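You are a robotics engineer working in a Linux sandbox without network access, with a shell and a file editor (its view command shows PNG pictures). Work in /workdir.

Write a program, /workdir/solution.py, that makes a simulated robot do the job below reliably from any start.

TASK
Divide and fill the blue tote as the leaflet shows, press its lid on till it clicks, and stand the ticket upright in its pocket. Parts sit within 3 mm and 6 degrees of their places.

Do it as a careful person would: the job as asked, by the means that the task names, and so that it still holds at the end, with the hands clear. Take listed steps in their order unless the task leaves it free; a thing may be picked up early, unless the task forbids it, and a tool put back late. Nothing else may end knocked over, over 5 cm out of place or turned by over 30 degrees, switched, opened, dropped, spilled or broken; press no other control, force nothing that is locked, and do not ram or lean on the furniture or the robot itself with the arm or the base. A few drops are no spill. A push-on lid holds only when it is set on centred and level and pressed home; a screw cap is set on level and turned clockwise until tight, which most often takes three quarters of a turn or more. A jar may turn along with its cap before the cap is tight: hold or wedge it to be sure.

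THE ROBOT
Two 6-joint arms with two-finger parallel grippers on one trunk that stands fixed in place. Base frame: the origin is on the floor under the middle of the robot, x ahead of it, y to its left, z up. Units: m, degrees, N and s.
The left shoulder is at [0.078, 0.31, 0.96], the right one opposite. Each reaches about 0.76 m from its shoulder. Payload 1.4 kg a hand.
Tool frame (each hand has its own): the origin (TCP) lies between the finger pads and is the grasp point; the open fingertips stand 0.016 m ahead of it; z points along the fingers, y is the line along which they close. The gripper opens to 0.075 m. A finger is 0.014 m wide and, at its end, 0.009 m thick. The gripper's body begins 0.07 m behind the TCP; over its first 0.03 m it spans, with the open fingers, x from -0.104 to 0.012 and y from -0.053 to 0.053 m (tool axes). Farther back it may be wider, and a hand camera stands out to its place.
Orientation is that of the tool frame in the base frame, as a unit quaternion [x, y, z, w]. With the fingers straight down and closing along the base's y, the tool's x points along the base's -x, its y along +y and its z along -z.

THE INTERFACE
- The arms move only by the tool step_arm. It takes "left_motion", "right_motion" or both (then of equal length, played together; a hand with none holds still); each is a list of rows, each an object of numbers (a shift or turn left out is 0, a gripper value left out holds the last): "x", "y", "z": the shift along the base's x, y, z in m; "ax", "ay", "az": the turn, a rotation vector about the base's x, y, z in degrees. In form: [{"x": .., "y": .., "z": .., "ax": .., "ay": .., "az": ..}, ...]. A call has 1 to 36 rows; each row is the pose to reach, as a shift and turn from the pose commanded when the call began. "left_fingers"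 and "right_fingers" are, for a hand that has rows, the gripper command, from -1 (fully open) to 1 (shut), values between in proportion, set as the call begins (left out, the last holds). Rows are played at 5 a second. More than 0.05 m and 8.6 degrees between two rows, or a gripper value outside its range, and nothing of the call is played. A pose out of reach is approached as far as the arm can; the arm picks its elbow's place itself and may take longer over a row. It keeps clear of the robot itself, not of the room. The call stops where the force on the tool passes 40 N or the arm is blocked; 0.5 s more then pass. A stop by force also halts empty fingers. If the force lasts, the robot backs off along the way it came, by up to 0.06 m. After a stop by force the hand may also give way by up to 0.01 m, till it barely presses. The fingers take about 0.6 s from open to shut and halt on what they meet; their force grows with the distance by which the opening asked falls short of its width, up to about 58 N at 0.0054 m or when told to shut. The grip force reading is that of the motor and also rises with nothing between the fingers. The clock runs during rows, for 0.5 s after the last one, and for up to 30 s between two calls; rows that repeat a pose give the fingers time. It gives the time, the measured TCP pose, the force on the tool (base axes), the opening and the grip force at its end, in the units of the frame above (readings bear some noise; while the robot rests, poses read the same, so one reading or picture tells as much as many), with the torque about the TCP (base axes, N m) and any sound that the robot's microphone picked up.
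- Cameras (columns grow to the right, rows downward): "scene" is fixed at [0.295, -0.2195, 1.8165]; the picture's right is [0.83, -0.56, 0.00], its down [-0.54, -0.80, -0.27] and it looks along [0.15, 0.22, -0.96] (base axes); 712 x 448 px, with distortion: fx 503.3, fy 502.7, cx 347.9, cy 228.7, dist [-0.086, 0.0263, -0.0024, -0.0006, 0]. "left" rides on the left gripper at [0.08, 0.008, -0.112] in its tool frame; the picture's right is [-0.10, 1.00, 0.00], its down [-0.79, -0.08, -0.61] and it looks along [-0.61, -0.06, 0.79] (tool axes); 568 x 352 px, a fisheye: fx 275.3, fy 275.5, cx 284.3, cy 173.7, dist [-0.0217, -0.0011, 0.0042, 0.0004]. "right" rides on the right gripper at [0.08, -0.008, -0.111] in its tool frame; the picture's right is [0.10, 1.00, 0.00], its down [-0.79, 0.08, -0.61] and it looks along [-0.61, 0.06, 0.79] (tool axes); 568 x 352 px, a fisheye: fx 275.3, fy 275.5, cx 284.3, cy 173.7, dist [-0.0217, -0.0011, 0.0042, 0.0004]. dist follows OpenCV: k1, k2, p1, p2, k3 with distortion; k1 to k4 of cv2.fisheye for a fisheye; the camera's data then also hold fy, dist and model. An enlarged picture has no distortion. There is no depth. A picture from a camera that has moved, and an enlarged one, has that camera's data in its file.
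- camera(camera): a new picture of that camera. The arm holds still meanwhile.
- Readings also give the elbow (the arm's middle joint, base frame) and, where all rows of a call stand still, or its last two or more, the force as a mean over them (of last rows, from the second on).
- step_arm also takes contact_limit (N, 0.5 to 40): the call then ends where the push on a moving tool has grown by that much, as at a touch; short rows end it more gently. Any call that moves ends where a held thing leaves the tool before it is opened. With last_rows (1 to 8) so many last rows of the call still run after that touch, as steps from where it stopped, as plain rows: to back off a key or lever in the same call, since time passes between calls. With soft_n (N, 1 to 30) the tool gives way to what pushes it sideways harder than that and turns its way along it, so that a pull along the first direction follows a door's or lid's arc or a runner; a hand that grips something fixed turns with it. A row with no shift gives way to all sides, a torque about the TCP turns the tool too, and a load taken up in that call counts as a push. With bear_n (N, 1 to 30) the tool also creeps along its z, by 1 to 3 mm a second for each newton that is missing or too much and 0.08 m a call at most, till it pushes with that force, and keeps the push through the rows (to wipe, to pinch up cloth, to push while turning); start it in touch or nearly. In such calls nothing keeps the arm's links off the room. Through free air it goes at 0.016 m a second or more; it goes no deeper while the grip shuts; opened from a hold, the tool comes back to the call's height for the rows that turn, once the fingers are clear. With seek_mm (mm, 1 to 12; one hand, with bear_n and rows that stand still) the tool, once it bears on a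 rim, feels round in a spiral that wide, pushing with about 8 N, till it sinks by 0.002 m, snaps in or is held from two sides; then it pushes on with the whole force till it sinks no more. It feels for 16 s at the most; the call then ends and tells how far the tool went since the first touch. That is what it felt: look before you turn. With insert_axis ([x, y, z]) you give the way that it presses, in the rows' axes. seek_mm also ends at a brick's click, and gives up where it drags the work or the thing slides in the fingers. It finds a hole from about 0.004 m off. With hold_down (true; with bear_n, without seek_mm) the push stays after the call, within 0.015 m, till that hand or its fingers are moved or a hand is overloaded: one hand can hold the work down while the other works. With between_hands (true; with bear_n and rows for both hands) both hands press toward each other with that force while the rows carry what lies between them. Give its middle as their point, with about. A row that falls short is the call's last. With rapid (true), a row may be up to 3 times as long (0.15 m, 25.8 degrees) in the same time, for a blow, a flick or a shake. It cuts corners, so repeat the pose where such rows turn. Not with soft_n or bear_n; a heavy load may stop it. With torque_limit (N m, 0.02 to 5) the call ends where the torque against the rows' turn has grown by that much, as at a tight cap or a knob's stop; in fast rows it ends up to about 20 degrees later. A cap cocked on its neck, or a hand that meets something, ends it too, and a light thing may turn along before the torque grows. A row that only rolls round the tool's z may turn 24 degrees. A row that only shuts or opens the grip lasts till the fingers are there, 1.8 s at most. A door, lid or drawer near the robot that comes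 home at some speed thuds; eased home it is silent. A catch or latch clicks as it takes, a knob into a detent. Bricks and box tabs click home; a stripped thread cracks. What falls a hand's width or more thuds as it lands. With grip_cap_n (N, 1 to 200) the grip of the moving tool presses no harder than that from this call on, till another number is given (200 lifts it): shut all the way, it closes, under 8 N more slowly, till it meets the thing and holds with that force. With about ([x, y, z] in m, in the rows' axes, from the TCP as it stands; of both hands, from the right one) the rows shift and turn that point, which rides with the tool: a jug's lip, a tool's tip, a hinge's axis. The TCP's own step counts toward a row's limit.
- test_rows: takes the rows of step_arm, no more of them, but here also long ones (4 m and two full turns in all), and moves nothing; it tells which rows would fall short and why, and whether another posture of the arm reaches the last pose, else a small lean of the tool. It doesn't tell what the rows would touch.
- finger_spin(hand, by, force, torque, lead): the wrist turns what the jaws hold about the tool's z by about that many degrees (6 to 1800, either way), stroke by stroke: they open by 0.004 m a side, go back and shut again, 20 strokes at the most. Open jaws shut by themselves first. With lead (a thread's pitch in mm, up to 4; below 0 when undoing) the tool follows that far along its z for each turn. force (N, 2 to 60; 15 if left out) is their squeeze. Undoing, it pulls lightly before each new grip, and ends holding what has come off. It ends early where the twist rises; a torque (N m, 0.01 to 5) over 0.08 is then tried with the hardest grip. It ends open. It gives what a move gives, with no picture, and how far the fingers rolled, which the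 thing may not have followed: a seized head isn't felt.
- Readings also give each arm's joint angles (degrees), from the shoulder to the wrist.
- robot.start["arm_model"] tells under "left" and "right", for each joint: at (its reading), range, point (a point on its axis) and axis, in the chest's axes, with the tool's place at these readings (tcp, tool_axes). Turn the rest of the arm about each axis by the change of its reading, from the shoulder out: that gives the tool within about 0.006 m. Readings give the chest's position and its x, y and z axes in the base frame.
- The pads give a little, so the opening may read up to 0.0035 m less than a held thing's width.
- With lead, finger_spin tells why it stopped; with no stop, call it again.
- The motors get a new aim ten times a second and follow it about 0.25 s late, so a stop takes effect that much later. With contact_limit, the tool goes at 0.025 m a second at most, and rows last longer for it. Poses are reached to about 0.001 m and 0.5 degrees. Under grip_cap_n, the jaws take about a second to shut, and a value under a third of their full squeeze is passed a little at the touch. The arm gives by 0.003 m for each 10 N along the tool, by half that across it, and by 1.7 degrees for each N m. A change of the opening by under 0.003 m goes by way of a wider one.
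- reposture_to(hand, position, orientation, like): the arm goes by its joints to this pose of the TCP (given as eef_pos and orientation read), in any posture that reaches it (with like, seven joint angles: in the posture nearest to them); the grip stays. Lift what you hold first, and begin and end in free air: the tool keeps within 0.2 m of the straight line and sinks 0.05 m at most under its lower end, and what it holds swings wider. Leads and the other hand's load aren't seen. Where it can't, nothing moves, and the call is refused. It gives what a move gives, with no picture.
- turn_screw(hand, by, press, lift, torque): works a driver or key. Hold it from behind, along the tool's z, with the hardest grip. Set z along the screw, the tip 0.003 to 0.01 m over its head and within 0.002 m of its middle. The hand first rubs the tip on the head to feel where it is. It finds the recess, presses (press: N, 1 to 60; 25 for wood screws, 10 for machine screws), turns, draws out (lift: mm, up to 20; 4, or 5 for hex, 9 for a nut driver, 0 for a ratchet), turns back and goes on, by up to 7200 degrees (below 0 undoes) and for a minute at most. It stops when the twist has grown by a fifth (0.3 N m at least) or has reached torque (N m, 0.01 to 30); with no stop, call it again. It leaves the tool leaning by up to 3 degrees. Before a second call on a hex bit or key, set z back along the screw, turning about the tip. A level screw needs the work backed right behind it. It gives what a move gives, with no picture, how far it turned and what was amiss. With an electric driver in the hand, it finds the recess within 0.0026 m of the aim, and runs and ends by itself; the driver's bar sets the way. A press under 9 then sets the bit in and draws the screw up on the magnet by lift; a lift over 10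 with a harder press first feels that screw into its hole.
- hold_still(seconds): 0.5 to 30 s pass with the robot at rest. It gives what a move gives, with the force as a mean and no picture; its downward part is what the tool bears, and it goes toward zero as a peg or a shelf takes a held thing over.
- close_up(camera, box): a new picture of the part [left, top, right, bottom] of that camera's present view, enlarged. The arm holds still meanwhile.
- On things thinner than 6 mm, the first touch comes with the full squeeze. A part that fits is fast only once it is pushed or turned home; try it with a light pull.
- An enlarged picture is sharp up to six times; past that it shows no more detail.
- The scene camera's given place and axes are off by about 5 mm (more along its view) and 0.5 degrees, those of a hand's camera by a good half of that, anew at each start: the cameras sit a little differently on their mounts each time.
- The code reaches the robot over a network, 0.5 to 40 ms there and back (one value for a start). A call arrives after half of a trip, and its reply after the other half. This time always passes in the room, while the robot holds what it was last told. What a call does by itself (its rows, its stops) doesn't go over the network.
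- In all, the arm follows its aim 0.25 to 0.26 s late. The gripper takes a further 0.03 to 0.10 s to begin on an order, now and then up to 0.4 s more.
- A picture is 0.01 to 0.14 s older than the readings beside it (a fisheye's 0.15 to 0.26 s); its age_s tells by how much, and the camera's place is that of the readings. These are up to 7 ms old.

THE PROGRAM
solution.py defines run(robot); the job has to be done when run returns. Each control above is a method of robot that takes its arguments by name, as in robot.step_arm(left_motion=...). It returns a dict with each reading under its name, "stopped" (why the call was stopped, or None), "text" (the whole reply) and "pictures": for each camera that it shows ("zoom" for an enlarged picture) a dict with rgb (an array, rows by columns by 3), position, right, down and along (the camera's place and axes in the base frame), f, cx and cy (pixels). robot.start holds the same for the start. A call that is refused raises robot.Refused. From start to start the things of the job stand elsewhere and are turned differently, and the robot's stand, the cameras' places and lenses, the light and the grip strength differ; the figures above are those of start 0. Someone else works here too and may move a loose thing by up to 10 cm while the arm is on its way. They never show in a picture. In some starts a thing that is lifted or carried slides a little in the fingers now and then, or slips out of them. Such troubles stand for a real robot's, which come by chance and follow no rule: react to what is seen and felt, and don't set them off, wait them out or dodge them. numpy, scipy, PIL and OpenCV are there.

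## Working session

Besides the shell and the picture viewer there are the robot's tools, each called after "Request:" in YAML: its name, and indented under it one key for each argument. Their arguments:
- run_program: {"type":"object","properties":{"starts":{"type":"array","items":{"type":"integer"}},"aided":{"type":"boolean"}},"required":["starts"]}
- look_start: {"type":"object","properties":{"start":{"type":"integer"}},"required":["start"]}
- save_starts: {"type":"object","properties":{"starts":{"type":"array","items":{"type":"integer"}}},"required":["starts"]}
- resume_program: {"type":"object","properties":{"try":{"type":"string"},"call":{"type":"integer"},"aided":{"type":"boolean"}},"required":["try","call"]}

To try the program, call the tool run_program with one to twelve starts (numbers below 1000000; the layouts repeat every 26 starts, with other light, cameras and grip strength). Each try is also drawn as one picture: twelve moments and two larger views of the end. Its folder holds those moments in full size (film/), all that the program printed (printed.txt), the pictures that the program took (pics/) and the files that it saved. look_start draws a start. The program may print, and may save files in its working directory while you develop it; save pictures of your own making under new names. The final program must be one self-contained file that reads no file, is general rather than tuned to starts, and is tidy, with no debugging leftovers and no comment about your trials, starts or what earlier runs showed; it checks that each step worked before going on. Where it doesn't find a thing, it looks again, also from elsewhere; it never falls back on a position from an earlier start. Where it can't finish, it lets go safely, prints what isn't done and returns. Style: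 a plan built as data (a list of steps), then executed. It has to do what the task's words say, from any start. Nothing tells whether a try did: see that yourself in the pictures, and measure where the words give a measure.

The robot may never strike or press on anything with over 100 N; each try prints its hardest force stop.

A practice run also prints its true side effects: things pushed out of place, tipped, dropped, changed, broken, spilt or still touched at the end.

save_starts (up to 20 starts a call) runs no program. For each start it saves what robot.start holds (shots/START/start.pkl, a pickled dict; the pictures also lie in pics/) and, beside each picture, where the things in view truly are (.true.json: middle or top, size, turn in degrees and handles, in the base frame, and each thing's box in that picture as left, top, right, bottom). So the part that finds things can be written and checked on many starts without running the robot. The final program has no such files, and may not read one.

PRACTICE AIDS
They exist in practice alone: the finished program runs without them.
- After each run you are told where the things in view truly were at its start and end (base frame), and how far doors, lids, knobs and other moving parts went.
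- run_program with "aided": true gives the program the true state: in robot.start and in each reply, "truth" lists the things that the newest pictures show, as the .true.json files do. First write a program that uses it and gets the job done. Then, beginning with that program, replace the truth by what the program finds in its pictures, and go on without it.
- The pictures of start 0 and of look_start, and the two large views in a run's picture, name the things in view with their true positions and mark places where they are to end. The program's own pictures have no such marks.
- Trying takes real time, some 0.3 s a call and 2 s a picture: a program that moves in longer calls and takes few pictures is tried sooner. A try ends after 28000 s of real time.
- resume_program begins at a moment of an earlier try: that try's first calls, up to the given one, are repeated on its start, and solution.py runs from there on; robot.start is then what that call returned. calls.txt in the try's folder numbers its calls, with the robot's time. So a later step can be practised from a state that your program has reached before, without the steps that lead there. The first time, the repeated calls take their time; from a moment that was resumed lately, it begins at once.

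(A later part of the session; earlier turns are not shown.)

```bash
cd /workdir/dev; ls; ls src; wc -l src/*; cat build.sh; cat src/a_head* src/b_geom* src/c_shapes*
```

```text
006_start18.pkl
006_start2.pkl
009_start14.pkl
a.py
build.sh
core.py
devtail.py
dv.py
ed.py
k0.py
lay.py
leaf.py
mont.py
plot.py
rp.py
src
src_v1
t1.py
t10.py
t11.py
t12.py
t13.py
t14.py
t15.py
t16.py
t17.py
t2.py
t3.py
t4.py
t5.py
t6.py
t7.py
t8.py
t9.py
toteviews.pkl
v0.py
x1.py
x10.py
x11.py
x12.py
x13.py
x2.py
x3.py
x4.py
x5.py
x6.py
x7.py
x8.py
x9.py
xbase.py
a_head.py
b_geom.py
c_shapes.py
d_vision.py
e_arm.py
f_world.py
g_scene.py
h_plan.py
i_work.py
j_job.py
   13 src/a_head.py
   93 src/b_geom.py
  137 src/c_shapes.py
  203 src/d_vision.py
  155 src/e_arm.py
   65 src/f_world.py
  133 src/g_scene.py
   69 src/h_plan.py
  185 src/i_work.py
  148 src/j_job.py
 1201 total
cd /workdir; if [ -z "$1" ]; then cat dev/src/[a-y]_*.py > solution.py; else cat dev/src/[a-y]_*.py dev/devtail.py dev/$1 > solution.py; fi; python3 -c "import ast;ast.parse(open('solution.py').read())"; wc -l solution.py
"""Divide and fill the blue tote, press its lid on and stand the ticket in its pocket.

Lengths are in millimetres and angles in degrees; poses are 4x4 matrices.
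"""
import functools
import itertools

import cv2
import numpy as np
from scipy.optimize import least_squares
from scipy.spatial.transform import Rotation


# ---------------------------------------------------------------- poses and kinematics

def shift(x=0.0, y=0.0, z=0.0):
    pose = np.eye(4)
    pose[:3, 3] = x, y, z
    return pose


def twist(vector):
    """The pose of a shift and a rotation vector."""
    pose = shift(*vector[:3])
    pose[:3, :3] = cv2.Rodrigues(np.radians(np.array(vector[3:], float)))[0]
    return pose


def untwist(pose):
    return np.r_[pose[:3, 3], Rotation.from_matrix(pose[:3, :3]).as_rotvec(degrees=True)]


def turn(axis, angle):
    i, j = {"x": (1, 2), "y": (2, 0), "z": (0, 1)}[axis]
    pose = np.eye(4)
    pose[i, i] = pose[j, j] = np.cos(np.radians(angle))
    pose[j, i] = np.sin(np.radians(angle))
    pose[i, j] = -pose[j, i]
    return pose


def inverse(pose):
    result = np.eye(4)
    result[:3, :3] = pose[:3, :3].T
    result[:3, 3] = -pose[:3, :3].T @ pose[:3, 3]
    return result


def place(pose, points):
    return np.asarray(points, float) @ pose[:3, :3].T + pose[:3, 3]


def bearing(vector):
    return np.degrees(np.arctan2(vector[1], vector[0]))


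def wrap(angle):
    return (angle + 180) % 360 - 180


def tilt_of(pose):
    return np.degrees(np.arccos(np.clip(pose[2, 2], -1, 1)))


def standing(x, y, z, yaw=0.0):
    return shift(x, y, z) @ turn("z", yaw)


def pointing(heading, tilt=0.0, lean=0.0):
    """Fingers down, the camera looking along `heading`; `tilt` raises the fingers that way."""
    return turn("z", heading) @ turn("y", -tilt) @ turn("x", lean) @ turn("y", 180)


UPPER_ARM, FOREARM, ELBOW_BEND, WRIST, HAND, HAND_OFFSET, SHOULDER = 264, 252.24, 13.76, 74, 166, 44.6, 20
JOINT_LOW = np.array([-148, -15, ELBOW_BEND + 12, -88, 2, -118])
JOINT_HIGH = np.array([173, 118, 150, 88, 178, 118])


def arm_base(sign):
    return np.array([60.0, 300.0 * sign, 960.0])


def forward(sign, q):
    """The tool's pose at six joint angles; sign is 1 for the left arm and -1 for the right."""
    return (shift(*arm_base(sign)) @ turn("z", -sign * q[0]) @ shift(SHOULDER)
            @ turn("y", q[1]) @ shift(z=UPPER_ARM) @ turn("y", q[2] - ELBOW_BEND) @ shift(z=FOREARM)
            @ turn("y", q[3] + ELBOW_BEND) @ shift(z=WRIST) @ turn("x", sign * (90 - q[4]))
            @ turn("z", -sign * q[5]) @ shift(HAND_OFFSET, 0, HAND))


def backward(sign, pose):
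    """The joint angles for a pose; the elbow is straight where the pose is too far away."""
    wrist = place(pose, [-HAND_OFFSET, 0, -HAND]) - arm_base(sign)
    swing = bearing(wrist)
    hand = turn("z", -swing) @ pose
    pitch = np.degrees(np.arctan2(hand[0, 2], hand[2, 2])) % 360
    yaw = -np.degrees(np.arcsin(np.clip(hand[1, 2], -1, 1)))
    roll = bearing((turn("x", -yaw) @ turn("y", -pitch) @ hand)[:, 0])
    out = np.hypot(*wrist[:2]) - SHOULDER - WRIST * np.sin(np.radians(pitch))
    up = wrist[2] - WRIST * np.cos(np.radians(pitch))
    bend = np.arccos(np.clip((out**2 + up**2 - UPPER_ARM**2 - FOREARM**2) / (2 * UPPER_ARM * FOREARM), -1, 1))
    lift = np.degrees(np.arctan2(out, up) - np.arctan2(FOREARM * np.sin(bend), UPPER_ARM + FOREARM * np.cos(bend)))
    elbow = np.degrees(bend) + ELBOW_BEND
    return np.array([-sign * swing, lift, elbow, pitch - lift - elbow, 90 - sign * yaw, -sign * roll])


# ---------------------------------------------------------------- the things' shapes

TABLE, MAT = 740.0, 743.0


class Blocks:
    """A body of boxes (x0, x1, y0, y1, z0, z1) with rounded edges; the first box holds its top face."""

    def __init__(self, name, colour, boxes, bevel, corner=1.5):
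        self.name, self.colour, self.bevel = name, colour, bevel
        boxes = np.array(boxes, float)
        self.low, self.high = boxes[:, 0::2], boxes[:, 1::2]
        self.height = self.high[0, 2]
        samples = []
        for low, high in zip(self.low, self.high):
            for axis, side1, side2 in itertools.product(range(3), (-1, 1), (-1, 1)):
                along, normal1, normal2 = np.roll(np.eye(3), -axis, 0) * [[1], [side1], [side2]]
                middle = (low + high + (high - low) * (normal1 + normal2)) / 2
                half = (high - low)[axis] / 2 - corner
                for step in np.linspace(-half, half, max(0, int(half) + 1)):
                    point = middle + along * step
                    beside = point + 0.1 * np.array([normal1 + normal2, normal1 - normal2, normal2 - normal1])
                    if self.distance(beside).min() > 0:
                        samples.append([point, along, normal1, normal2])
        self.edges = np.array(samples).transpose(1, 0, 2)

    def distance(self, points):
        outside = np.maximum(self.low - points[:, None], points[:, None] - self.high)
        return (np.linalg.norm(np.maximum(outside, 0), axis=2) + np.minimum(outside.max(2), 0)).min(1)

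    def hides(self, eye, points):
        ray = (eye - points)[:, None] + 1e-9
        near, far = (self.low - points[:, None]) / ray, (self.high - points[:, None]) / ray
        enter, leave = np.minimum(near, far).max(2), np.maximum(near, far).min(2)
        return ((leave > np.maximum(enter, 0)) & (enter < 1)).any(1)

    def outline(self, eye):
        """Points of the contour as seen from `eye`, with its direction and its outward direction."""
        points, along, normal1, normal2 = self.edges
        sight = eye - points
        outward = np.cross(along, sight)
        outward *= (np.sign((outward * (normal1 + normal2)).sum(1)) / np.linalg.norm(outward, axis=1))[:, None]
        keep = ((sight * normal1).sum(1) > 0) != ((sight * normal2).sum(1) > 0)
        keep[keep] = ~self.hides(eye, (points + 0.2 * (normal1 + normal2))[keep])
        return (points + self.bevel * (outward - normal1 - normal2))[keep], along[keep], outward[keep]

    def top_edge(self):
        points, _, normal1, normal2 = self.edges
        keep = (points[:, 2] == self.height) & (normal1[:, 2] + normal2[:, 2] > 0) & (self.edges[1][:, 2] == 0)
        return points[keep][::5], (normal1 + normal2)[keep][::5] * [1, 1, 0]


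class Tube:
    """An open tube that stands on its origin."""
    height = 60.0

    def __init__(self, name, colour, radius, wall):
        self.name, self.colour, self.radius, self.wall = name, colour, radius, wall
        angles = np.radians(np.arange(0, 360, 7.5))
        self.spokes = np.c_[np.cos(angles), np.sin(angles), 0 * angles]

    def distance(self, points):
        outside = np.c_[np.hypot(*points[:, :2].T) - self.radius, abs(points[:, 2] - 30) - 30]
        return np.linalg.norm(np.maximum(outside, 0), axis=1) + np.minimum(outside.max(1), 0)

    def hides(self, eye, points):
        ray = eye - points
        ends = np.sort((np.array([[0.0], [self.height]]) - points[:, 2]) / (ray[:, 2] + 1e-9), axis=0).clip(0, 1)
        nearest = (-(points * ray)[:, :2].sum(1) / ((ray[:, :2] ** 2).sum(1) + 1e-9)).clip(*ends)
        return (ends[1] > ends[0]) & (np.hypot(*(points + ray * nearest[:, None])[:, :2].T) < self.radius)

    def outline(self, eye):
        top, outward = self.top_edge(1)
        near = self.spokes[self.spokes @ eye > self.radius * 1.2]
        points, outward = [top, near * self.radius], [outward, near]
        for side in (-1, 1):
            angle = np.radians(bearing(eye)) + side * np.arccos(min(1, self.radius / np.hypot(*eye[:2])))
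            spoke = np.tile([np.cos(angle), np.sin(angle), 0], (24, 1))
            points.append(spoke * self.radius + np.outer(np.linspace(3, 57, 24), [0, 0, 1]))
            outward.append(spoke)
        points, outward = np.vstack(points), np.vstack(outward)
        along = np.cross([0, 0, 1], outward)
        along[-48:] = 0, 0, 1
        outward[points[:, 2] == 0, 2] = -1
        return points, along, outward

    def top_edge(self, every=2):
        spokes = self.spokes[::every]
        points = np.vstack([spokes * self.radius, spokes * (self.radius - self.wall)])
        return points + [0, 0, self.height], np.vstack([spokes, -spokes])


def slotted(name, colour, half, slots, low, high):
    """A divider, 3 thick and 38 high, with two slots from `low` to `high`."""
    ends = [-half] + [slot + side for slot in slots for side in (-1.85, 1.85)] + [half]
    tabs = [(x0, x1, -1.5, 1.5, 0, 38) for x0, x1 in zip(ends[::2], ends[1::2])]
    spine = (-half, half, -1.5, 1.5) + ((high, 38) if high < 38 else (0, low))
    return Blocks(name, colour, tabs + [spine], 0.5, 2.5)


POCKET = [(-37, 37, -62.5, -57.5, 0, 22), (-37, -33, -68, -57.5, 0, 22), (33, 37, -68, -57.5, 0, 22),
          (-37, -27, -68, -65.5, 0, 22), (27, 37, -68, -65.5, 0, 22), (-37, 37, -68, -65.5, 0, 8),
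          (-37, 37, -68, -57.5, 0, 4)]
TOTE = Blocks("tote", "blue", [(-66, 66, -57.5, -54.5, 0, 44), (-66, 66, 54.5, 57.5, 0, 44), (-66, -63, -57.5, 57.5, 0, 44),
                               (63, 66, -57.5, 57.5, 0, 44), (-66, 66, -57.5, 57.5, 0, 4)] + POCKET, 0.85)
LID = Blocks("lid", "blue", [(-69.5, 69.5, -61, 61, 0, 34), (-32, 32, -7, 7, 34, 54)], 0.85)
CLOSED = Blocks("closed tote", "blue", [(-69.5, 69.5, -61, 61, 38, 72), (-32, 32, -7, 7, 72, 92),
                                        (-66, 66, -57.5, 57.5, 0, 38)] + POCKET, 0.85)
LONG = slotted("long divider", "grey", 62.5, (-21.5, 21.5), 19, 38)
SHORT = slotted("short divider", "yellow", 54, (-24, 13), 0, 19)
TICKET = Blocks("ticket", "paper", [(-32, 32, -0.5, 0.5, 0, 44)], 0.1)
RACK = Blocks("rack", "any", [(-40, 40, -91, 91, -6, 12)], 1.0)
SLEEVE = Tube("red sleeve", "red", 18, 3.0)
FERRULE = Tube("chrome ferrule", "chrome", 15, 2.5)
SPACER = Tube("black tube", "black", 12.5, 2.5)


def hand_pieces(width, tip=0):
    """The corners of the hand's convex pieces in the tool frame, with fingers at least `tip` thick."""
    sections = [(16, -6, 2), (-10, -35, 6.5), (-25, -55, 12), (-62, -104, 25)]
    pieces = []
    for side, pair in itertools.product((-1, 1), zip(sections, sections[1:])):
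        pieces.append([(x, side * (width / 2 + y), z) for z, back, thick in pair
                       for x in (6, back) for y in (0, max(thick, tip))])
    pieces.append([(x, y, z) for z in (-62, -100) for x in (12, -104) for y in (-53, 53)])
    return np.array(pieces, float)


@functools.cache
def hand_points(width):
    """Points all over the hand and its camera, in the tool frame."""
    camera = [(x, y, z) for x, z in ((93, -104), (109, -124), (73, -121), (90, -140)) for y in (-26, 26)]
    ramps = [np.linspace([1, 0], [0, 1], count) for count in (6, 7, 3)]
    weights = np.einsum("ai,bj,ck->abcijk", *ramps).reshape(-1, 8)
    return np.vstack([weights @ piece for piece in list(hand_pieces(width, 9)) + [camera]])
```

```bash
cd /workdir/dev; cat src/d_vision* src/e_arm*
```

```text
# ---------------------------------------------------------------- finding things in pictures

def ramp(value, low, high):
    return np.clip((value - low) / (high - low), 0, 1)


def likeness(colour, rgb):
    """How well each pixel suits a thing of that colour, from 0 to 1."""
    red, green, blue = np.moveaxis(rgb, -1, 0)
    bright = np.maximum(np.maximum(red, green), blue)
    scale = bright + 15
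    if colour == "blue":
        return ramp((blue - np.maximum(red, green)) / scale, 0.15, 0.35)
    if colour == "red":
        return ramp((red - np.maximum(green, blue)) / scale, 0.25, 0.45)
    if colour == "yellow":
        return ramp((np.minimum(red, green) - blue) / scale, 0.3, 0.45)
    plain = ramp((bright - np.minimum(np.minimum(red, green), blue)) / scale, 0.35, 0.2)
    if colour == "grey":
        return plain * ramp((blue - red) / scale, -0.18, -0.06) * ramp(bright, 45, 75)
    if colour == "paper":
        return np.maximum(likeness("grey", rgb), ramp((green - np.maximum(red, blue)) / scale, 0.05, 0.2))
    if colour == "black":
        return plain * ramp(bright, 140, 95)
    return np.ones_like(bright)


def edge_strength(step, inside, outside):
    """How much a colour step looks like the border of a thing whose colour lies inside."""
    return step / (step + 10) * inside * (1 - 0.4 * outside)


class View:
    """An enlarged picture of a hand camera, with the part that the hands leave free."""

    def __init__(self, picture, arm, hands):
        self.arm, self.q = arm, arm.q
        self.focal, self.centre = picture["f"], np.array([picture["cx"], picture["cy"]])
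        self.rgb = cv2.GaussianBlur(picture["rgb"].astype(np.float32), (0, 0), 0.8)
        self.free = np.zeros(self.rgb.shape[:2], np.uint8)
        self.free[4:-4, 4:-4] = 1
        for hand in hands:
            for piece in hand_pieces(hand.width):
                pixels, depth = self.project(place(hand.pose, piece))
                if depth.min() > 5:
                    hull = cv2.convexHull(pixels.clip(-1e4, 1e4).astype(np.int32))
                    cv2.fillConvexPoly(self.free, hull, 0)
                    cv2.polylines(self.free, [hull], True, 0, int(4 * self.focal / max(depth.mean(), 120)) + 1)

    @property
    def eye(self):
        return self.arm.eye_at(self.q)

    def project(self, points):
        local = place(inverse(self.eye), points)
        return self.centre + self.focal * local[..., :2] / np.maximum(local[..., 2:], 1), local[..., 2]

    def sample(self, image, pixels, mode=cv2.INTER_LINEAR):
        return cv2.remap(image, pixels.astype(np.float32), None, mode)

    def shows(self, points):
        pixels, depth = self.project(points)
        return (depth > 20) & (self.sample(self.free, pixels[None], cv2.INTER_NEAREST)[0] > 0)

    def search(self, group, floor, area, yaws, cell, count):
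        """Likely standing poses of a group within `area`, from the edge of its top face."""
        def lattice(low, high, step):
            return np.stack(np.meshgrid(*map(np.arange, low, high, (step, step)), floor + group[0][0].height), -1)[:, :, 0]

        rough = lattice(*area, 15).reshape(-1, 3)
        rough = rough[self.shows(rough), :2]
        if len(rough) < 4:
            return []
        grid = lattice(rough.min(0) - 15, rough.max(0) + 15, cell)
        pixels, depth = self.project(grid)
        seen = (depth > 20) & (self.sample(self.free, pixels, cv2.INTER_NEAREST) > 0)
        plan = self.sample(self.rgb, pixels)
        directions = [np.array([np.cos(a), np.sin(a)]) for a in np.arange(16) * np.pi / 8]
        slack = np.ones((3, 3) if len(yaws) > 1 else (1, 1), np.uint8)

        def moved(image, by):
            return cv2.warpAffine(image, np.float32([[1, 0, -by[0]], [0, 1, -by[1]]]), image.shape[1::-1],
                                  borderMode=cv2.BORDER_REPLICATE)

        steps = [np.linalg.norm(moved(plan, way) - moved(plan, -way), axis=2) for way in directions[:8]]
        evidence = {}
        for colour in {shape.colour for shape, _ in group}:
            like = likeness(colour, plan)
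            for k, way in enumerate(directions):
                strength = edge_strength(steps[k % 8], moved(like, -way), moved(like, way))
                evidence[colour, k] = np.pad(cv2.dilate(np.where(seen, strength, np.float32(0.15)), slack), 100)
        totals = np.zeros((len(yaws),) + seen.shape, np.float32)
        rows, columns = seen.shape
        for total, yaw in zip(totals, yaws):
            used = 0
            for shape, pose in group:
                pose = turn("z", yaw) @ pose
                points, normals = shape.top_edge()
                for point, normal in zip(place(pose, points), normals @ pose[:3, :3].T):
                    column, row = np.round(point[:2] / cell).astype(int) + 100
                    total += evidence[shape.colour, round(bearing(normal) / 22.5) % 16][row:row + rows, column:column + columns]
                used += len(points)
            total /= used
        best, found = totals.max(0), []
        for _ in range(count):
            row, column = np.unravel_index(best.argmax(), best.shape)
            if best[row, column] < 0.2:
                break
            found.append((float(best[row, column]), standing(*grid[row, column, :2], floor, yaws[totals[:, row, column].argmax()])))
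            cv2.circle(best, (int(column), int(row)), int(20 / cell), 0, -1)
        return found

    def contour(self, group, pose, others):
        """The visible contour of a group: pixels, normals, colours and how the pose moves them."""
        eye = self.eye[:3, 3]
        bodies = [(shape, pose @ offset) for shape, offset in group] + list(others)
        parts, colours = [], []
        for index, (shape, at) in enumerate(bodies[:len(group)]):
            points, along, outward = shape.outline(place(inverse(at), eye))
            points, along, outward = place(at, points), along @ at[:3, :3].T, outward @ at[:3, :3].T
            keep = self.shows(points) if len(points) else np.zeros(0, bool)
            for other, there in bodies[:index] + bodies[index + 1:]:
                local = inverse(there)
                keep[keep] = ~other.hides(place(local, eye), place(local, points[keep]))
            parts.append(np.stack([points, along, outward])[:, keep])
            colours += [shape.colour] * keep.sum()
        points, along, outward = np.concatenate(parts, axis=1)
        pixels, depth = self.project(points)
        tangent = self.project(points + 0.1 * along)[0] - pixels
        normal = tangent[:, ::-1] * [1, -1] / (np.linalg.norm(tangent, axis=1, keepdims=True) + 1e-12)
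        normal *= np.sign(((self.project(points + 0.1 * outward)[0] - pixels) * normal).sum(1))[:, None]
        local = place(inverse(pose), points)
        slope = np.stack([((self.project(place(pose @ twist(step), local))[0] - pixels) * normal).sum(1) / 0.01
                          for step in 0.01 * np.eye(6)], 1)
        return pixels, normal, np.array(colours), slope, depth

    def edges(self, pixels, normal, colours, reach):
        """The strongest edges along each normal: their offsets in pixels and their strengths."""
        offsets = np.arange(-reach - 3, reach + 4)
        line = pixels[:, None] + offsets[None, :, None] * normal[:, None]
        across = (normal[:, ::-1] * [1, -1])[:, None]
        rgb = sum(self.sample(self.rgb, line + k * across) for k in (-1.5, 0, 1.5)) / 3
        like = np.zeros(rgb.shape[:2], np.float32)
        for colour in set(colours):
            like[colours == colour] = likeness(colour, rgb[colours == colour])
        step = np.linalg.norm(rgb[:, 2:] - rgb[:, :-2], axis=2)
        before, peak, after = step[:, 1:-3], step[:, 2:-2], step[:, 3:-1]
        strength = edge_strength(peak, np.maximum(like[:, 1:-5], like[:, 2:-4]), like[:, 5:-1])
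        strength *= (peak >= before) & (peak > after) & (self.sample(self.free, line[:, 3:-3], cv2.INTER_NEAREST) > 0)
        exact = offsets[3:-3] + 0.5 * (before - after) / np.minimum(before - 2 * peak + after, -1e-6)
        best = np.argsort(-strength, axis=1)[:, :6]
        return np.take_along_axis(exact, best, 1), np.take_along_axis(strength, best, 1)

    def fit(self, group, guess, spread, others=()):
        """Match a group's contour to the picture, from a guess with the given standard deviations."""
        random = np.random.default_rng(0)
        pose, prior = guess, np.diag(1 / np.square(np.array(spread, float)))
        scatter = np.linalg.inv(prior)
        for stage in range(4):
            pixels, normal, colours, slope, depth = self.contour(group, pose, others)
            if len(pixels) < 20:
                return Match(guess, prior, 0.0, len(pixels))
            blur = np.sqrt(((slope @ scatter) * slope).sum(1))
            offsets, strengths = self.edges(pixels, normal, colours, int(np.clip(2.5 * np.percentile(blur, 90), 4, 90)))
            away = untwist(inverse(guess) @ pose)
            change = np.zeros(6)
            if stage < 2:
                some = slice(None, None, len(pixels) // 150 + 1)
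                for _ in range(3):
                    width = np.maximum(0.4 * np.sqrt(((slope[some] @ scatter) * slope[some]).sum(1)), 1.2)[:, None]
                    trials = np.vstack([change, random.multivariate_normal(change, scatter, 400)])
                    miss = ((trials @ slope[some].T)[..., None] - offsets[some]) / width
                    merit = (strengths[some] / (1 + miss**2)).max(2).mean(1)
                    merit -= 0.004 * (((trials + away) @ prior) * (trials + away)).sum(1)
                    elite = trials[np.argsort(-merit)[:12]]
                    scatter = 0.2 * scatter + 0.6 * np.cov(elite.T)
                    change = elite[:3].mean(0)
            unit = np.maximum(0.25 * self.focal / depth, 0.8)
            for width in (3, 2, 1.5, 1, 1) if stage else ():
                miss = offsets - (slope @ change)[:, None]
                merit = strengths / (1 + (miss / (width * unit[:, None]))**2)**2
                pick = np.arange(len(pixels)), merit.argmax(1)
                weight = merit[pick] / (1.5 * unit)**2
                information = slope.T @ (weight[:, None] * slope) + prior
                change += np.linalg.solve(information, slope.T @ (weight * miss[pick]) - prior @ (away + change))
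            pose = pose @ twist(change)
            if stage:
                scatter = 9 * np.linalg.inv(information)
        return Match(pose, information, float(np.minimum(merit[pick] / 0.4, 1).mean()), len(pixels))


class Match:
    """A fitted pose, its information matrix, and the share of its contour points that lie on edges."""

    def __init__(self, pose, information, score, points):
        self.pose, self.information, self.score, self.points = pose, information, score, points
        self.merit = score * points / (points + 100)

    def flipped(self):
        signs = np.array([-1, -1, 1, -1, -1, 1])
        return Match(self.pose @ turn("z", 180), self.information * np.outer(signs, signs), self.score, self.points)


# ---------------------------------------------------------------- moving the arms

OPEN = 75.0
ROW_SHIFT, ROW_TURN = 42.0, 7.5
RUN_UP = np.array([1.5, 0, 2.0, 0, 2.0, 2.5])
SLACK = np.array([0, 1.1, 1.1, 0.9, 0, 0])


class Trouble(Exception):
    """A step didn't go as it should."""


class Arm:
    """One arm. Its poses are those that the camera calibration takes for the true ones."""

    def __init__(self, robot, side):
        self.robot, self.side, self.sign = robot, side, 1 if side == "left" else -1
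        self.lens = robot.start["pictures"][side]
        self.offset, self.heard = np.zeros(6), ""
        self.read(robot.start)
        self.aim = forward(self.sign, self.q)
        camera = shift(*1000 * np.array(self.lens["position"]))
        camera[:3, :3] = Rotation.from_matrix(np.transpose([self.lens[k] for k in ("right", "down", "along")])).as_matrix()
        tool = shift(*1000 * np.array(robot.start[side + "_eef_pos"]))
        tool[:3, :3] = Rotation.from_quat(robot.start[side + "_orientation"]).as_matrix()
        self.mount = self.nominal_mount = inverse(tool) @ camera
        self.target = self.pose

    def read(self, reply):
        self.reply, self.q = reply, np.delete(reply[self.side + "_joint angles"], 2)
        self.heard += str(reply.get("heard", ""))
        self.width = 1000 * reply[self.side + "_width"]

    @property
    def pose(self):
        return forward(self.sign, self.q + self.offset)

    def eye_at(self, q):
        return forward(self.sign, q + self.offset) @ self.mount

    def joints(self, pose):
        return backward(self.sign, pose) - self.offset

    def margin(self, pose):
        """How many degrees the nearest joint stays from the end of its range."""
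        q = self.joints(pose)
        return min((q - JOINT_LOW).min(), (JOINT_HIGH - q).min())

    def radial(self, point):
        return bearing(point[:3] - arm_base(self.sign))

    def within_reach(self, pose):
        """The pose, drawn towards the shoulder as far as the elbow needs."""
        way = turn("z", self.radial(pose[:, 3]))[:3, 0]
        for _ in range(100):
            q = self.joints(pose)
            if q[2] < JOINT_LOW[2]:
                pose = shift(*-3 * way) @ pose
            elif q[3] > JOINT_HIGH[3] - 2:
                pose = shift(*-2 * way[:2], -2) @ pose
            else:
                break
        return pose

    def play(self, path, width=None, **options):
        """Send a list of joint positions as rows; tell whether they were all played."""
        poses = [forward(self.sign, q) for start, end in zip([backward(self.sign, self.aim)] + path, path)
                 for q in self.rows_to(start, end, ROW_SHIFT + 5)]
        if width is not None:
            options[self.side + "_fingers"] = float(np.clip(1 - 2 * width / OPEN, -1, 1))
        for first in range(0, len(poses), 20):
            rows = [dict(zip(("x", "y", "z", "ax", "ay", "az"),
                             map(float, np.r_[(pose - self.aim)[:3, 3] / 1000, untwist(pose @ inverse(self.aim))[3:]])))
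                    for pose in poses[first:first + 20]]
            self.read(self.robot.step_arm(**{self.side + "_motion": rows}, **options))
            self.aim = poses[first + len(rows) - 1]
            if self.reply["stopped"] or "commanded pose now" in self.reply["text"]:
                self.aim, self.target = forward(self.sign, self.q), self.pose
                if self.reply["stopped"]:
                    raise Trouble(f"the {self.side} arm stopped: {self.reply['stopped']}")
                return False
        return True

    def rows_to(self, start, end, step=ROW_SHIFT):
        """Joint positions from `start` to `end`, evenly spaced, the height changing evenly too."""
        heights = forward(self.sign, start)[2, 3], forward(self.sign, end)[2, 3]
        for count in itertools.count(1):
            poses = [forward(self.sign, q) for q in np.linspace(start, end, count + 1)]
            moves = np.array([untwist(inverse(a) @ b) for a, b in zip(poses, poses[1:])])
            if np.linalg.norm(moves[:, :3], axis=1).max() <= step and np.linalg.norm(moves[:, 3:], axis=1).max() <= ROW_TURN:
                break
        return [backward(self.sign, shift(z=max(0, z - pose[2, 3])) @ pose)
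                for pose, z in zip(poses, np.linspace(*heights, count + 1))][1:-1] + [end]

    def move(self, *poses, step=ROW_SHIFT, rest=0, **options):
        """Go through the poses, pausing for a row at each corner and for `rest` rows at the end."""
        path = [backward(self.sign, self.aim)]
        for pose in poses:
            path += self.rows_to(path[-1], self.joints(pose), step)
            path.append(path[-1])
        self.target = poses[-1]
        return self.play(path[1:-1] + path[-1:] * rest, **options)

    def settle(self, pose, rise=30, **options):
        """Come down on a pose with every joint running its usual way, so that friction repeats."""
        end, above = self.joints(pose), self.joints(self.within_reach(shift(z=rise) @ pose))
        outside = np.maximum(above - RUN_UP * np.where(end - above > -0.3, 1, -1), JOINT_LOW - 2)
        path = [backward(self.sign, self.aim)]
        if self.target[2, 3] < pose[2, 3] + rise - 5:
            lifted = self.within_reach(shift(z=pose[2, 3] + rise - self.target[2, 3]) @ self.target)
            path += self.rows_to(path[-1], self.joints(lifted))
            path.append(path[-1])
        path += self.rows_to(path[-1], outside) + [outside, (outside + above) / 2, above]
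        path += self.rows_to(above, end, 11) + [end, end]
        self.target = pose
        if self.play(path[1:], **options) and np.linalg.norm((self.pose - pose)[:3, 3]) < 25:
            note("miss", self.q - end, end - above)
            miss = untwist(inverse(self.aim) @ forward(self.sign, self.q))
            trust = np.clip(abs(miss) / [3, 3, 3, 1.2, 1.2, 1.2], 0.3, 0.8)
            self.aim = self.aim @ twist(trust * miss)

    def lift(self, height, **options):
        """Rise straight up: the joints first take up their slack, so that they all start together."""
        start = self.joints(self.target)
        self.target = self.within_reach(shift(z=height) @ self.target)
        low = self.joints(self.within_reach(shift(z=min(height, 25)) @ forward(self.sign, start + self.offset)))
        slack = SLACK * np.clip((low - start) / 0.5, -1, 1)
        path = [start] + self.rows_to(start, low, 9) + self.rows_to(low, self.joints(self.target), 25)
        return self.play([backward(self.sign, self.aim)] + [q + slack for q in path + path[-1:]], **options)

    def pressing(self, pose, depth):
        """The joint positions that make the springy arm push straight down at a pose."""
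        q = self.joints(pose)
        lever = np.array([forward(self.sign, q + step)[2, 3] - forward(self.sign, q)[2, 3] for step in np.eye(6)])
        return q - depth * lever / (lever @ lever)

    def grip(self, width, force=200):
        self.play([backward(self.sign, self.aim)] * (3 if force == 200 else 7), width, grip_cap_n=force)

    def photograph(self, points):
        """An enlarged picture that holds the given points, as far as the camera sees them."""
        local = place(inverse(self.eye_at(self.q)), points)
        off_axis = np.hypot(local[:, 0], local[:, 1]) + 1e-9
        pixels = local[:, :2] * (self.lens["f"] * np.arctan2(off_axis, local[:, 2]) / off_axis)[:, None]
        pixels += self.lens["cx"], self.lens["cy"]
        low, high = pixels.min(0).clip([60, 0], [440, 190]), pixels.max(0).clip([120, 60], [508, 260])
        box = [int(v) for v in np.r_[low, np.maximum(high, low + 60)]]
        return self.robot.close_up(camera=self.side, box=box)["pictures"]["zoom"]

    def viewpoint(self, point, distance, heading, tilt, lean=0.0):
        """The tool pose from which the camera sees a point well clear of the fingers."""
        pose = pointing(heading, tilt, lean)
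        return shift(*(point[:3] - place(pose @ self.mount, distance * np.array([0, -0.29, 0.96])))) @ pose
```

```bash
cd /workdir/dev; cat src/f_world* src/g_scene* src/h_plan*
```

```text
# ---------------------------------------------------------------- what stands where

class Thing:
    """A thing that stands by itself, or is fixed to a base: the rack, the tote or an arm."""

    def __init__(self, shape, pose, base=None):
        self.shape, self.name = shape, shape.name
        self.in_place, self.tries = False, 0
        self.put(pose, base)

    def put(self, pose, base=None):
        self.base, self.local = base, pose if base is None else inverse(base.pose) @ pose

    @property
    def pose(self):
        return self.local if self.base is None else self.base.pose @ self.local

    @property
    def position(self):
        return self.pose[:3, 3]


def alone(shape):
    return [(shape, np.eye(4))]


def levelled(pose, floor):
    return standing(*pose[:2, 3], floor, bearing(pose[:, 0]))


def apart(first, second):
    return np.hypot(*(first - second)[:2, 3])


def calibrate(sightings):
    """Set the arms' joint offsets and camera mounts so that the sightings agree and stand level.

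    A sighting is a view, the match found in it, the thing seen and the height it stands on.
    """
    arms = list({view.arm: 0 for view, _, _, _ in sightings})
    floors = {thing: floor for _, _, thing, floor in sightings}
    starts = {thing: levelled(thing.pose, floor) for thing, floor in floors.items()}
    play = np.array([0.25, 0.12, 0.12, 0.12, 0.15, 0.15])
    seen = []
    for view, match, thing, _ in sightings:
        relative = inverse(view.eye) @ match.pose
        sway = np.transpose([untwist(inverse(match.pose) @ view.arm.eye_at(view.q + step) @ relative) for step in np.diag(play)])
        noise = 4 * np.linalg.inv(match.information) + sway @ sway.T + np.diag([0.3, 0.3, 0.3, 0.1, 0.1, 0.1])**2
        seen.append((view, relative, thing, np.linalg.inv(np.linalg.cholesky(noise))))
    spread = np.r_[np.tile([1.5] * 6 + [2.0] * 3 + [0.3] * 3, len(arms)),
                   np.ravel([[50, 50, 1.5, 0.8, 0.8, 20] if thing.shape is TOTE else [50, 50, 0.3, 0.1, 0.1, 20] for thing in starts])]

    def residuals(scaled):
        values = (scaled * spread).reshape(-1, 6)
        for arm, offset, mount in zip(arms, values[0::2], values[1::2]):
            arm.offset, arm.mount = offset, arm.nominal_mount @ twist(mount)
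        poses = {thing: start @ twist(value) for (thing, start), value in zip(starts.items(), values[2 * len(arms):])}
        errors = [weight @ untwist(inverse(poses[thing]) @ view.eye @ relative) for view, relative, thing, weight in seen]
        for thing, pose in poses.items():
            thing.put(pose)
        return np.concatenate([error / (1 + error @ error / 25)**0.25 for error in errors] + [scaled])

    return residuals(least_squares(residuals, np.zeros(len(spread)), max_nfev=15).x)


AREA = np.array([[180.0, -520.0], [860.0, 580.0]])
ROUGH, NEAR, CLOSE = (5, 5, 10, 2.5, 2.5, 3), (6, 6, 4, 1, 1, 3), (2, 2, 2, 0.7, 0.7, 1)
RACK_FLOOR = TABLE + 6
RACKED = [(SHORT, 38), (SHORT, 76), (LONG, -38), (LONG, 0), (TICKET, -76)]
TUBES = SLEEVE, FERRULE, SPACER
ALL_ROUND = (0, 0, 290), (60, 15, 290), (0, 38, 320), (-60, 15, 290)


def around(point, size, height=30):
    return point[:3] + np.array(list(itertools.product((-size, size), (-size, size), (0, height))))


class Scene:
    """The two arms and what they have seen of the things on the table."""

    def __init__(self, robot):
        self.left, self.right = self.arms = Arm(robot, "left"), Arm(robot, "right")
        self.tote = self.lid = self.rack = self.rack_home = None
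        self.things = []

    def view(self, arm, points):
        return View(arm.photograph(points), arm, self.arms)

    def group(self, thing):
        """The shapes by which a thing is found, the one that gives the top face first."""
        if thing is self.rack:
            return [(part.shape, part.local) for part in self.things if part.base is thing]
        return alone(thing.shape)

    def others(self, thing):
        return [(other.shape, other.pose) for other in self.things
                if other is not thing and not (thing is self.rack and other.base is thing)]

    def park(self, arm):
        parked = shift(280, 380 * arm.sign, 1010) @ pointing(0)
        if apart(arm.target, parked) > 1:
            arm.move(arm.within_reach(shift(z=max(0, 930 - arm.target[2, 3])) @ arm.target), parked)

    def call(self, arm):
        """Make room for an arm."""
        self.park(self.right if arm is self.left else self.left)

    def sweep(self, arm, sideways=200):
        """Pictures of an arm's half of the table from above."""
        views = []
        self.call(arm)
        for x, z, tilt, near, far in (240, 1125, 2, 230, 520), (270, 1190, 22, 430, 800):
            pose = pointing(0, tilt)
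            pose = shift(*np.array([x, sideways * arm.sign, z]) - (pose @ arm.mount)[:3, 3]) @ pose
            arm.settle(arm.within_reach(pose), rise=5, width=0)
            for sides in (-80, 260), (170, 520):
                views.append(self.view(arm, list(itertools.product((near, far), np.multiply(sides, arm.sign), [770]))))
        return views

    def circle(self, arm, point, sides, size=95):
        """Pictures of a point from several sides, each given as a swing, a tilt and a distance."""
        views = []
        self.call(arm)
        for swing, tilt, distance in sides:
            pose = arm.within_reach(arm.viewpoint(point, distance, arm.radial(point) + swing, tilt))
            if arm.margin(pose) >= 0 and pose[2, 3] > 880 and np.hypot(*(pose[:3, 3] - arm_base(arm.sign))[:2]) > 170:
                arm.settle(pose, rise=15, width=0)
                views.append(self.view(arm, around(point, size)))
        return views

    def spot(self, views, group, floor, area=AREA, others=(), spread=ROUGH):
        """Every place where the views may show a group, as (view, match), the best first."""
        shape, found = group[0][0], []
        if shape in TUBES:
            yaws, cell, count = [0], 1.5, 5
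        else:
            yaws, cell, count = np.arange(0, 180 if shape in (TOTE, LID, CLOSED) else 360, 5), 2.5, 2
        for view in views:
            for strength, pose in view.search(group, floor, area, yaws, cell, count):
                for flip in ((0, 180) if shape in (TOTE, CLOSED) else (0,)) if strength > 0.25 else ():
                    found.append((view, view.fit(group, pose @ turn("z", flip), spread, others)))
        return sorted((pair for pair in found if pair[1].score > 0.4), key=lambda pair: -pair[1].merit)

    def confirm(self, views, thing, floor):
        """The sightings of the tote or the lid, turned the way that most of the views favour."""
        found = self.spot(views, alone(thing.shape), floor, thing.position[:2] + [[-120], [120]], self.others(thing))
        found = [(view, match) for view, match in found
                 if match.score > 0.72 and match.points > 200 and apart(match.pose, thing.pose) < 50]
        if not found:
            raise Trouble(f"the {thing.name} isn't seen clearly")
        folds = 1 if thing.shape is TOTE else 2

        def turned(match, lead):
            return wrap(bearing(match.pose[:, 0]) - bearing(lead.pose[:, 0]))

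        best = max(([(view, match) for view, match in found if abs(wrap(folds * turned(match, lead))) < 10 * folds]
                    for _, lead in found), key=lambda agreeing: sum(match.score for _, match in agreeing))
        thing.put(best[0][1].pose)
        return [(view, match.flipped() if abs(turned(match, best[0][1])) > 90 else match, thing, floor) for view, match in best]

    def note_tubes(self, views):
        """Take the standing tubes from the views, forgetting those noted before."""
        self.things = [thing for thing in self.things if thing.shape not in TUBES or thing.base]
        bodies = self.others(None)
        found = [(match.merit + 0.1 * (shape is SLEEVE), shape, view, match) for shape in TUBES
                 for view, match in self.spot(views, alone(shape), TABLE, AREA, bodies, (3, 3, 4, 1.5, 1.5, 0.01))
                 if match.points > 110 and min(body.distance(place(inverse(pose), [match.pose[:3, 3] + [0, 0, 10]]))[0]
                                               for body, pose in bodies) > 8]
        found.sort(key=lambda entry: -entry[0])
        while found:
            same = [entry for entry in found if apart(entry[3].pose, found[0][3].pose) < 28]
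            found = [entry for entry in found if entry not in same]
            shape = max(TUBES, key=lambda shape: sum(merit**3 for merit, kind, _, _ in same if kind is shape))
            if sum(thing.shape is shape for thing in self.things) < 3:
                poses = [match.pose for _, kind, _, match in same if kind is shape]
                self.things.append(Thing(shape, standing(*np.median(poses, 0)[:2, 3], TABLE)))

    def survey(self, sideways=200):
        """Find every thing, and calibrate the arms on the tote and the lid."""
        views = self.sweep(self.left, sideways) + self.sweep(self.right, sideways)
        pairs = [(tote, lid) for (_, tote), (_, lid) in itertools.product(
            self.spot(views, alone(TOTE), MAT), self.spot(views, alone(LID), TABLE)) if apart(tote.pose, lid.pose) > 115]
        if not pairs:
            raise Trouble("the tote and its lid aren't in sight")
        tote, lid = max(pairs, key=lambda pair: pair[0].merit + pair[1].merit)
        self.tote, self.lid = self.things = [Thing(TOTE, levelled(tote.pose, MAT)), Thing(LID, levelled(lid.pose, TABLE))]
        close = []
        for arm in self.right, self.left:
            close += self.circle(arm, self.lid.position, [(0, 25, 300)]) + self.circle(arm, self.tote.position, ALL_ROUND)
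        calibrate(self.confirm(views + close, self.tote, MAT) + self.confirm(views + close, self.lid, TABLE))
        racks = self.spot(views, [(shape, shift(y=y)) for shape, y in RACKED], RACK_FLOOR, AREA, self.others(None))
        if not racks:
            raise Trouble("the rack with the dividers isn't in sight")
        self.rack = Thing(RACK, levelled(racks[0][1].pose, RACK_FLOOR))
        self.things += [self.rack] + [Thing(shape, self.rack.pose @ shift(y=y), self.rack) for shape, y in RACKED]
        self.rack_home = self.rack.pose
        self.note_tubes(views)



# ---------------------------------------------------------------- choosing grips

class Hold:
    """Where the tool sits on a thing, how wide the thing is there, and how far the fingers open for it."""

    def __init__(self, pose, width, opening, cost=0.0):
        self.pose, self.width, self.opening, self.cost = pose, width, opening, cost


def tip_at(x, y, z, heading, tilt):
    """The tool pose that puts the middle of the fingertips at a point."""
    return shift(x, y, z) @ pointing(heading, tilt) @ shift(z=-16)


def holds(shape):
    if shape in TUBES:
        return [Hold(tip_at(3 * np.sin(np.radians(tilt)), 0, 46 + 3 * np.sin(np.radians(tilt)), 0, tilt),
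                     2 * shape.radius, 2 * shape.radius + 22, abs(tilt - 22) / 25) for tilt in range(22, 60, 6)]
    if shape is LID:
        return [Hold(tip_at(0, 0, 40, heading, tilt), width, min(width + 22, OPEN), cost + abs(tilt - 28) / 25)
                for heading, width, cost in ((90, 64, 0), (0, 14, 2)) for tilt in range(22, 56, 6)]
    if shape is TOTE:
        return [Hold(shift(x, y) @ turn("z", heading + flip) @ tip_at(-6, 0, 30, 0, 0), 3, 24)
                for x, y, heading in ((0, 56, 0), (64.5, -5.5, 90), (-64.5, -5.5, 90)) for flip in (0, 180)]
    if shape is TICKET:
        return [Hold(tip_at(0, 2.5, 33, 90, 0), 64, OPEN)]
    middle, depth = (0, 15) if shape is LONG else (-5.5, 12)
    return [Hold(shift(middle) @ turn("z", flip) @ tip_at(-7 + tilt / 5, 0, shape.height - depth, 0, tilt),
                 3, 24, abs(tilt - 10) / 25) for flip in (0, 180) for tilt in range(-20, 50, 10)]


def symmetries(shape):
    return [turn("z", angle) for angle in range(0, 360, 15 if shape in TUBES else 180 if shape in (LONG, LID, TICKET) else 360)]


class Grip:
    """A way of taking a thing to a goal."""

    def __init__(self, cost, arm, thing, hold, start, end):
        self.cost, self.arm, self.thing, self.hold, self.start, self.end = cost, arm, thing, hold, start, end

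    def is_firm(self):
        """Whether the opening suits the thing, the pads giving a little."""
        return max(self.hold.width - 4, 0.7) < self.arm.width < self.hold.width + 2


def effort(arm, pose, width, obstacles):
    """How awkward a tool pose is: infinite where it is out of reach or touches something."""
    margin = min(arm.margin(pose), arm.margin(shift(z=20) @ pose))
    if margin < 0:
        return np.inf
    points = place(pose, hand_points(width))
    points = points[points[:, 2] < 830]
    room = min([points[:, 2].min() - TABLE - 5, 14] + [shape.distance(place(inverse(at), points)).min()
                                                      for shape, at in obstacles if apart(at, pose) < 260])
    return 6 / (margin + 4) + 16 / (room + 3) + abs(arm.joints(pose)[5]) / 150 if room > 1.5 else np.inf


def best_grip(arms, thing, goal, obstacles):
    """The easiest way for one of the arms to take a thing to a goal."""
    grips = []
    for arm, hold in itertools.product(arms, holds(thing.shape)):
        turns = symmetries(thing.shape)
        picks = [effort(arm, thing.pose @ way @ hold.pose, hold.opening, obstacles) for way in turns]
        puts = [effort(arm, goal @ way @ hold.pose, hold.width + 3, obstacles) for way in turns] if min(picks) < np.inf else picks
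        grips.append(Grip(hold.cost + min(picks) + min(puts), arm, thing, hold, turns[np.argmin(picks)], turns[np.argmin(puts)]))
    return min(grips, key=lambda grip: grip.cost)
```

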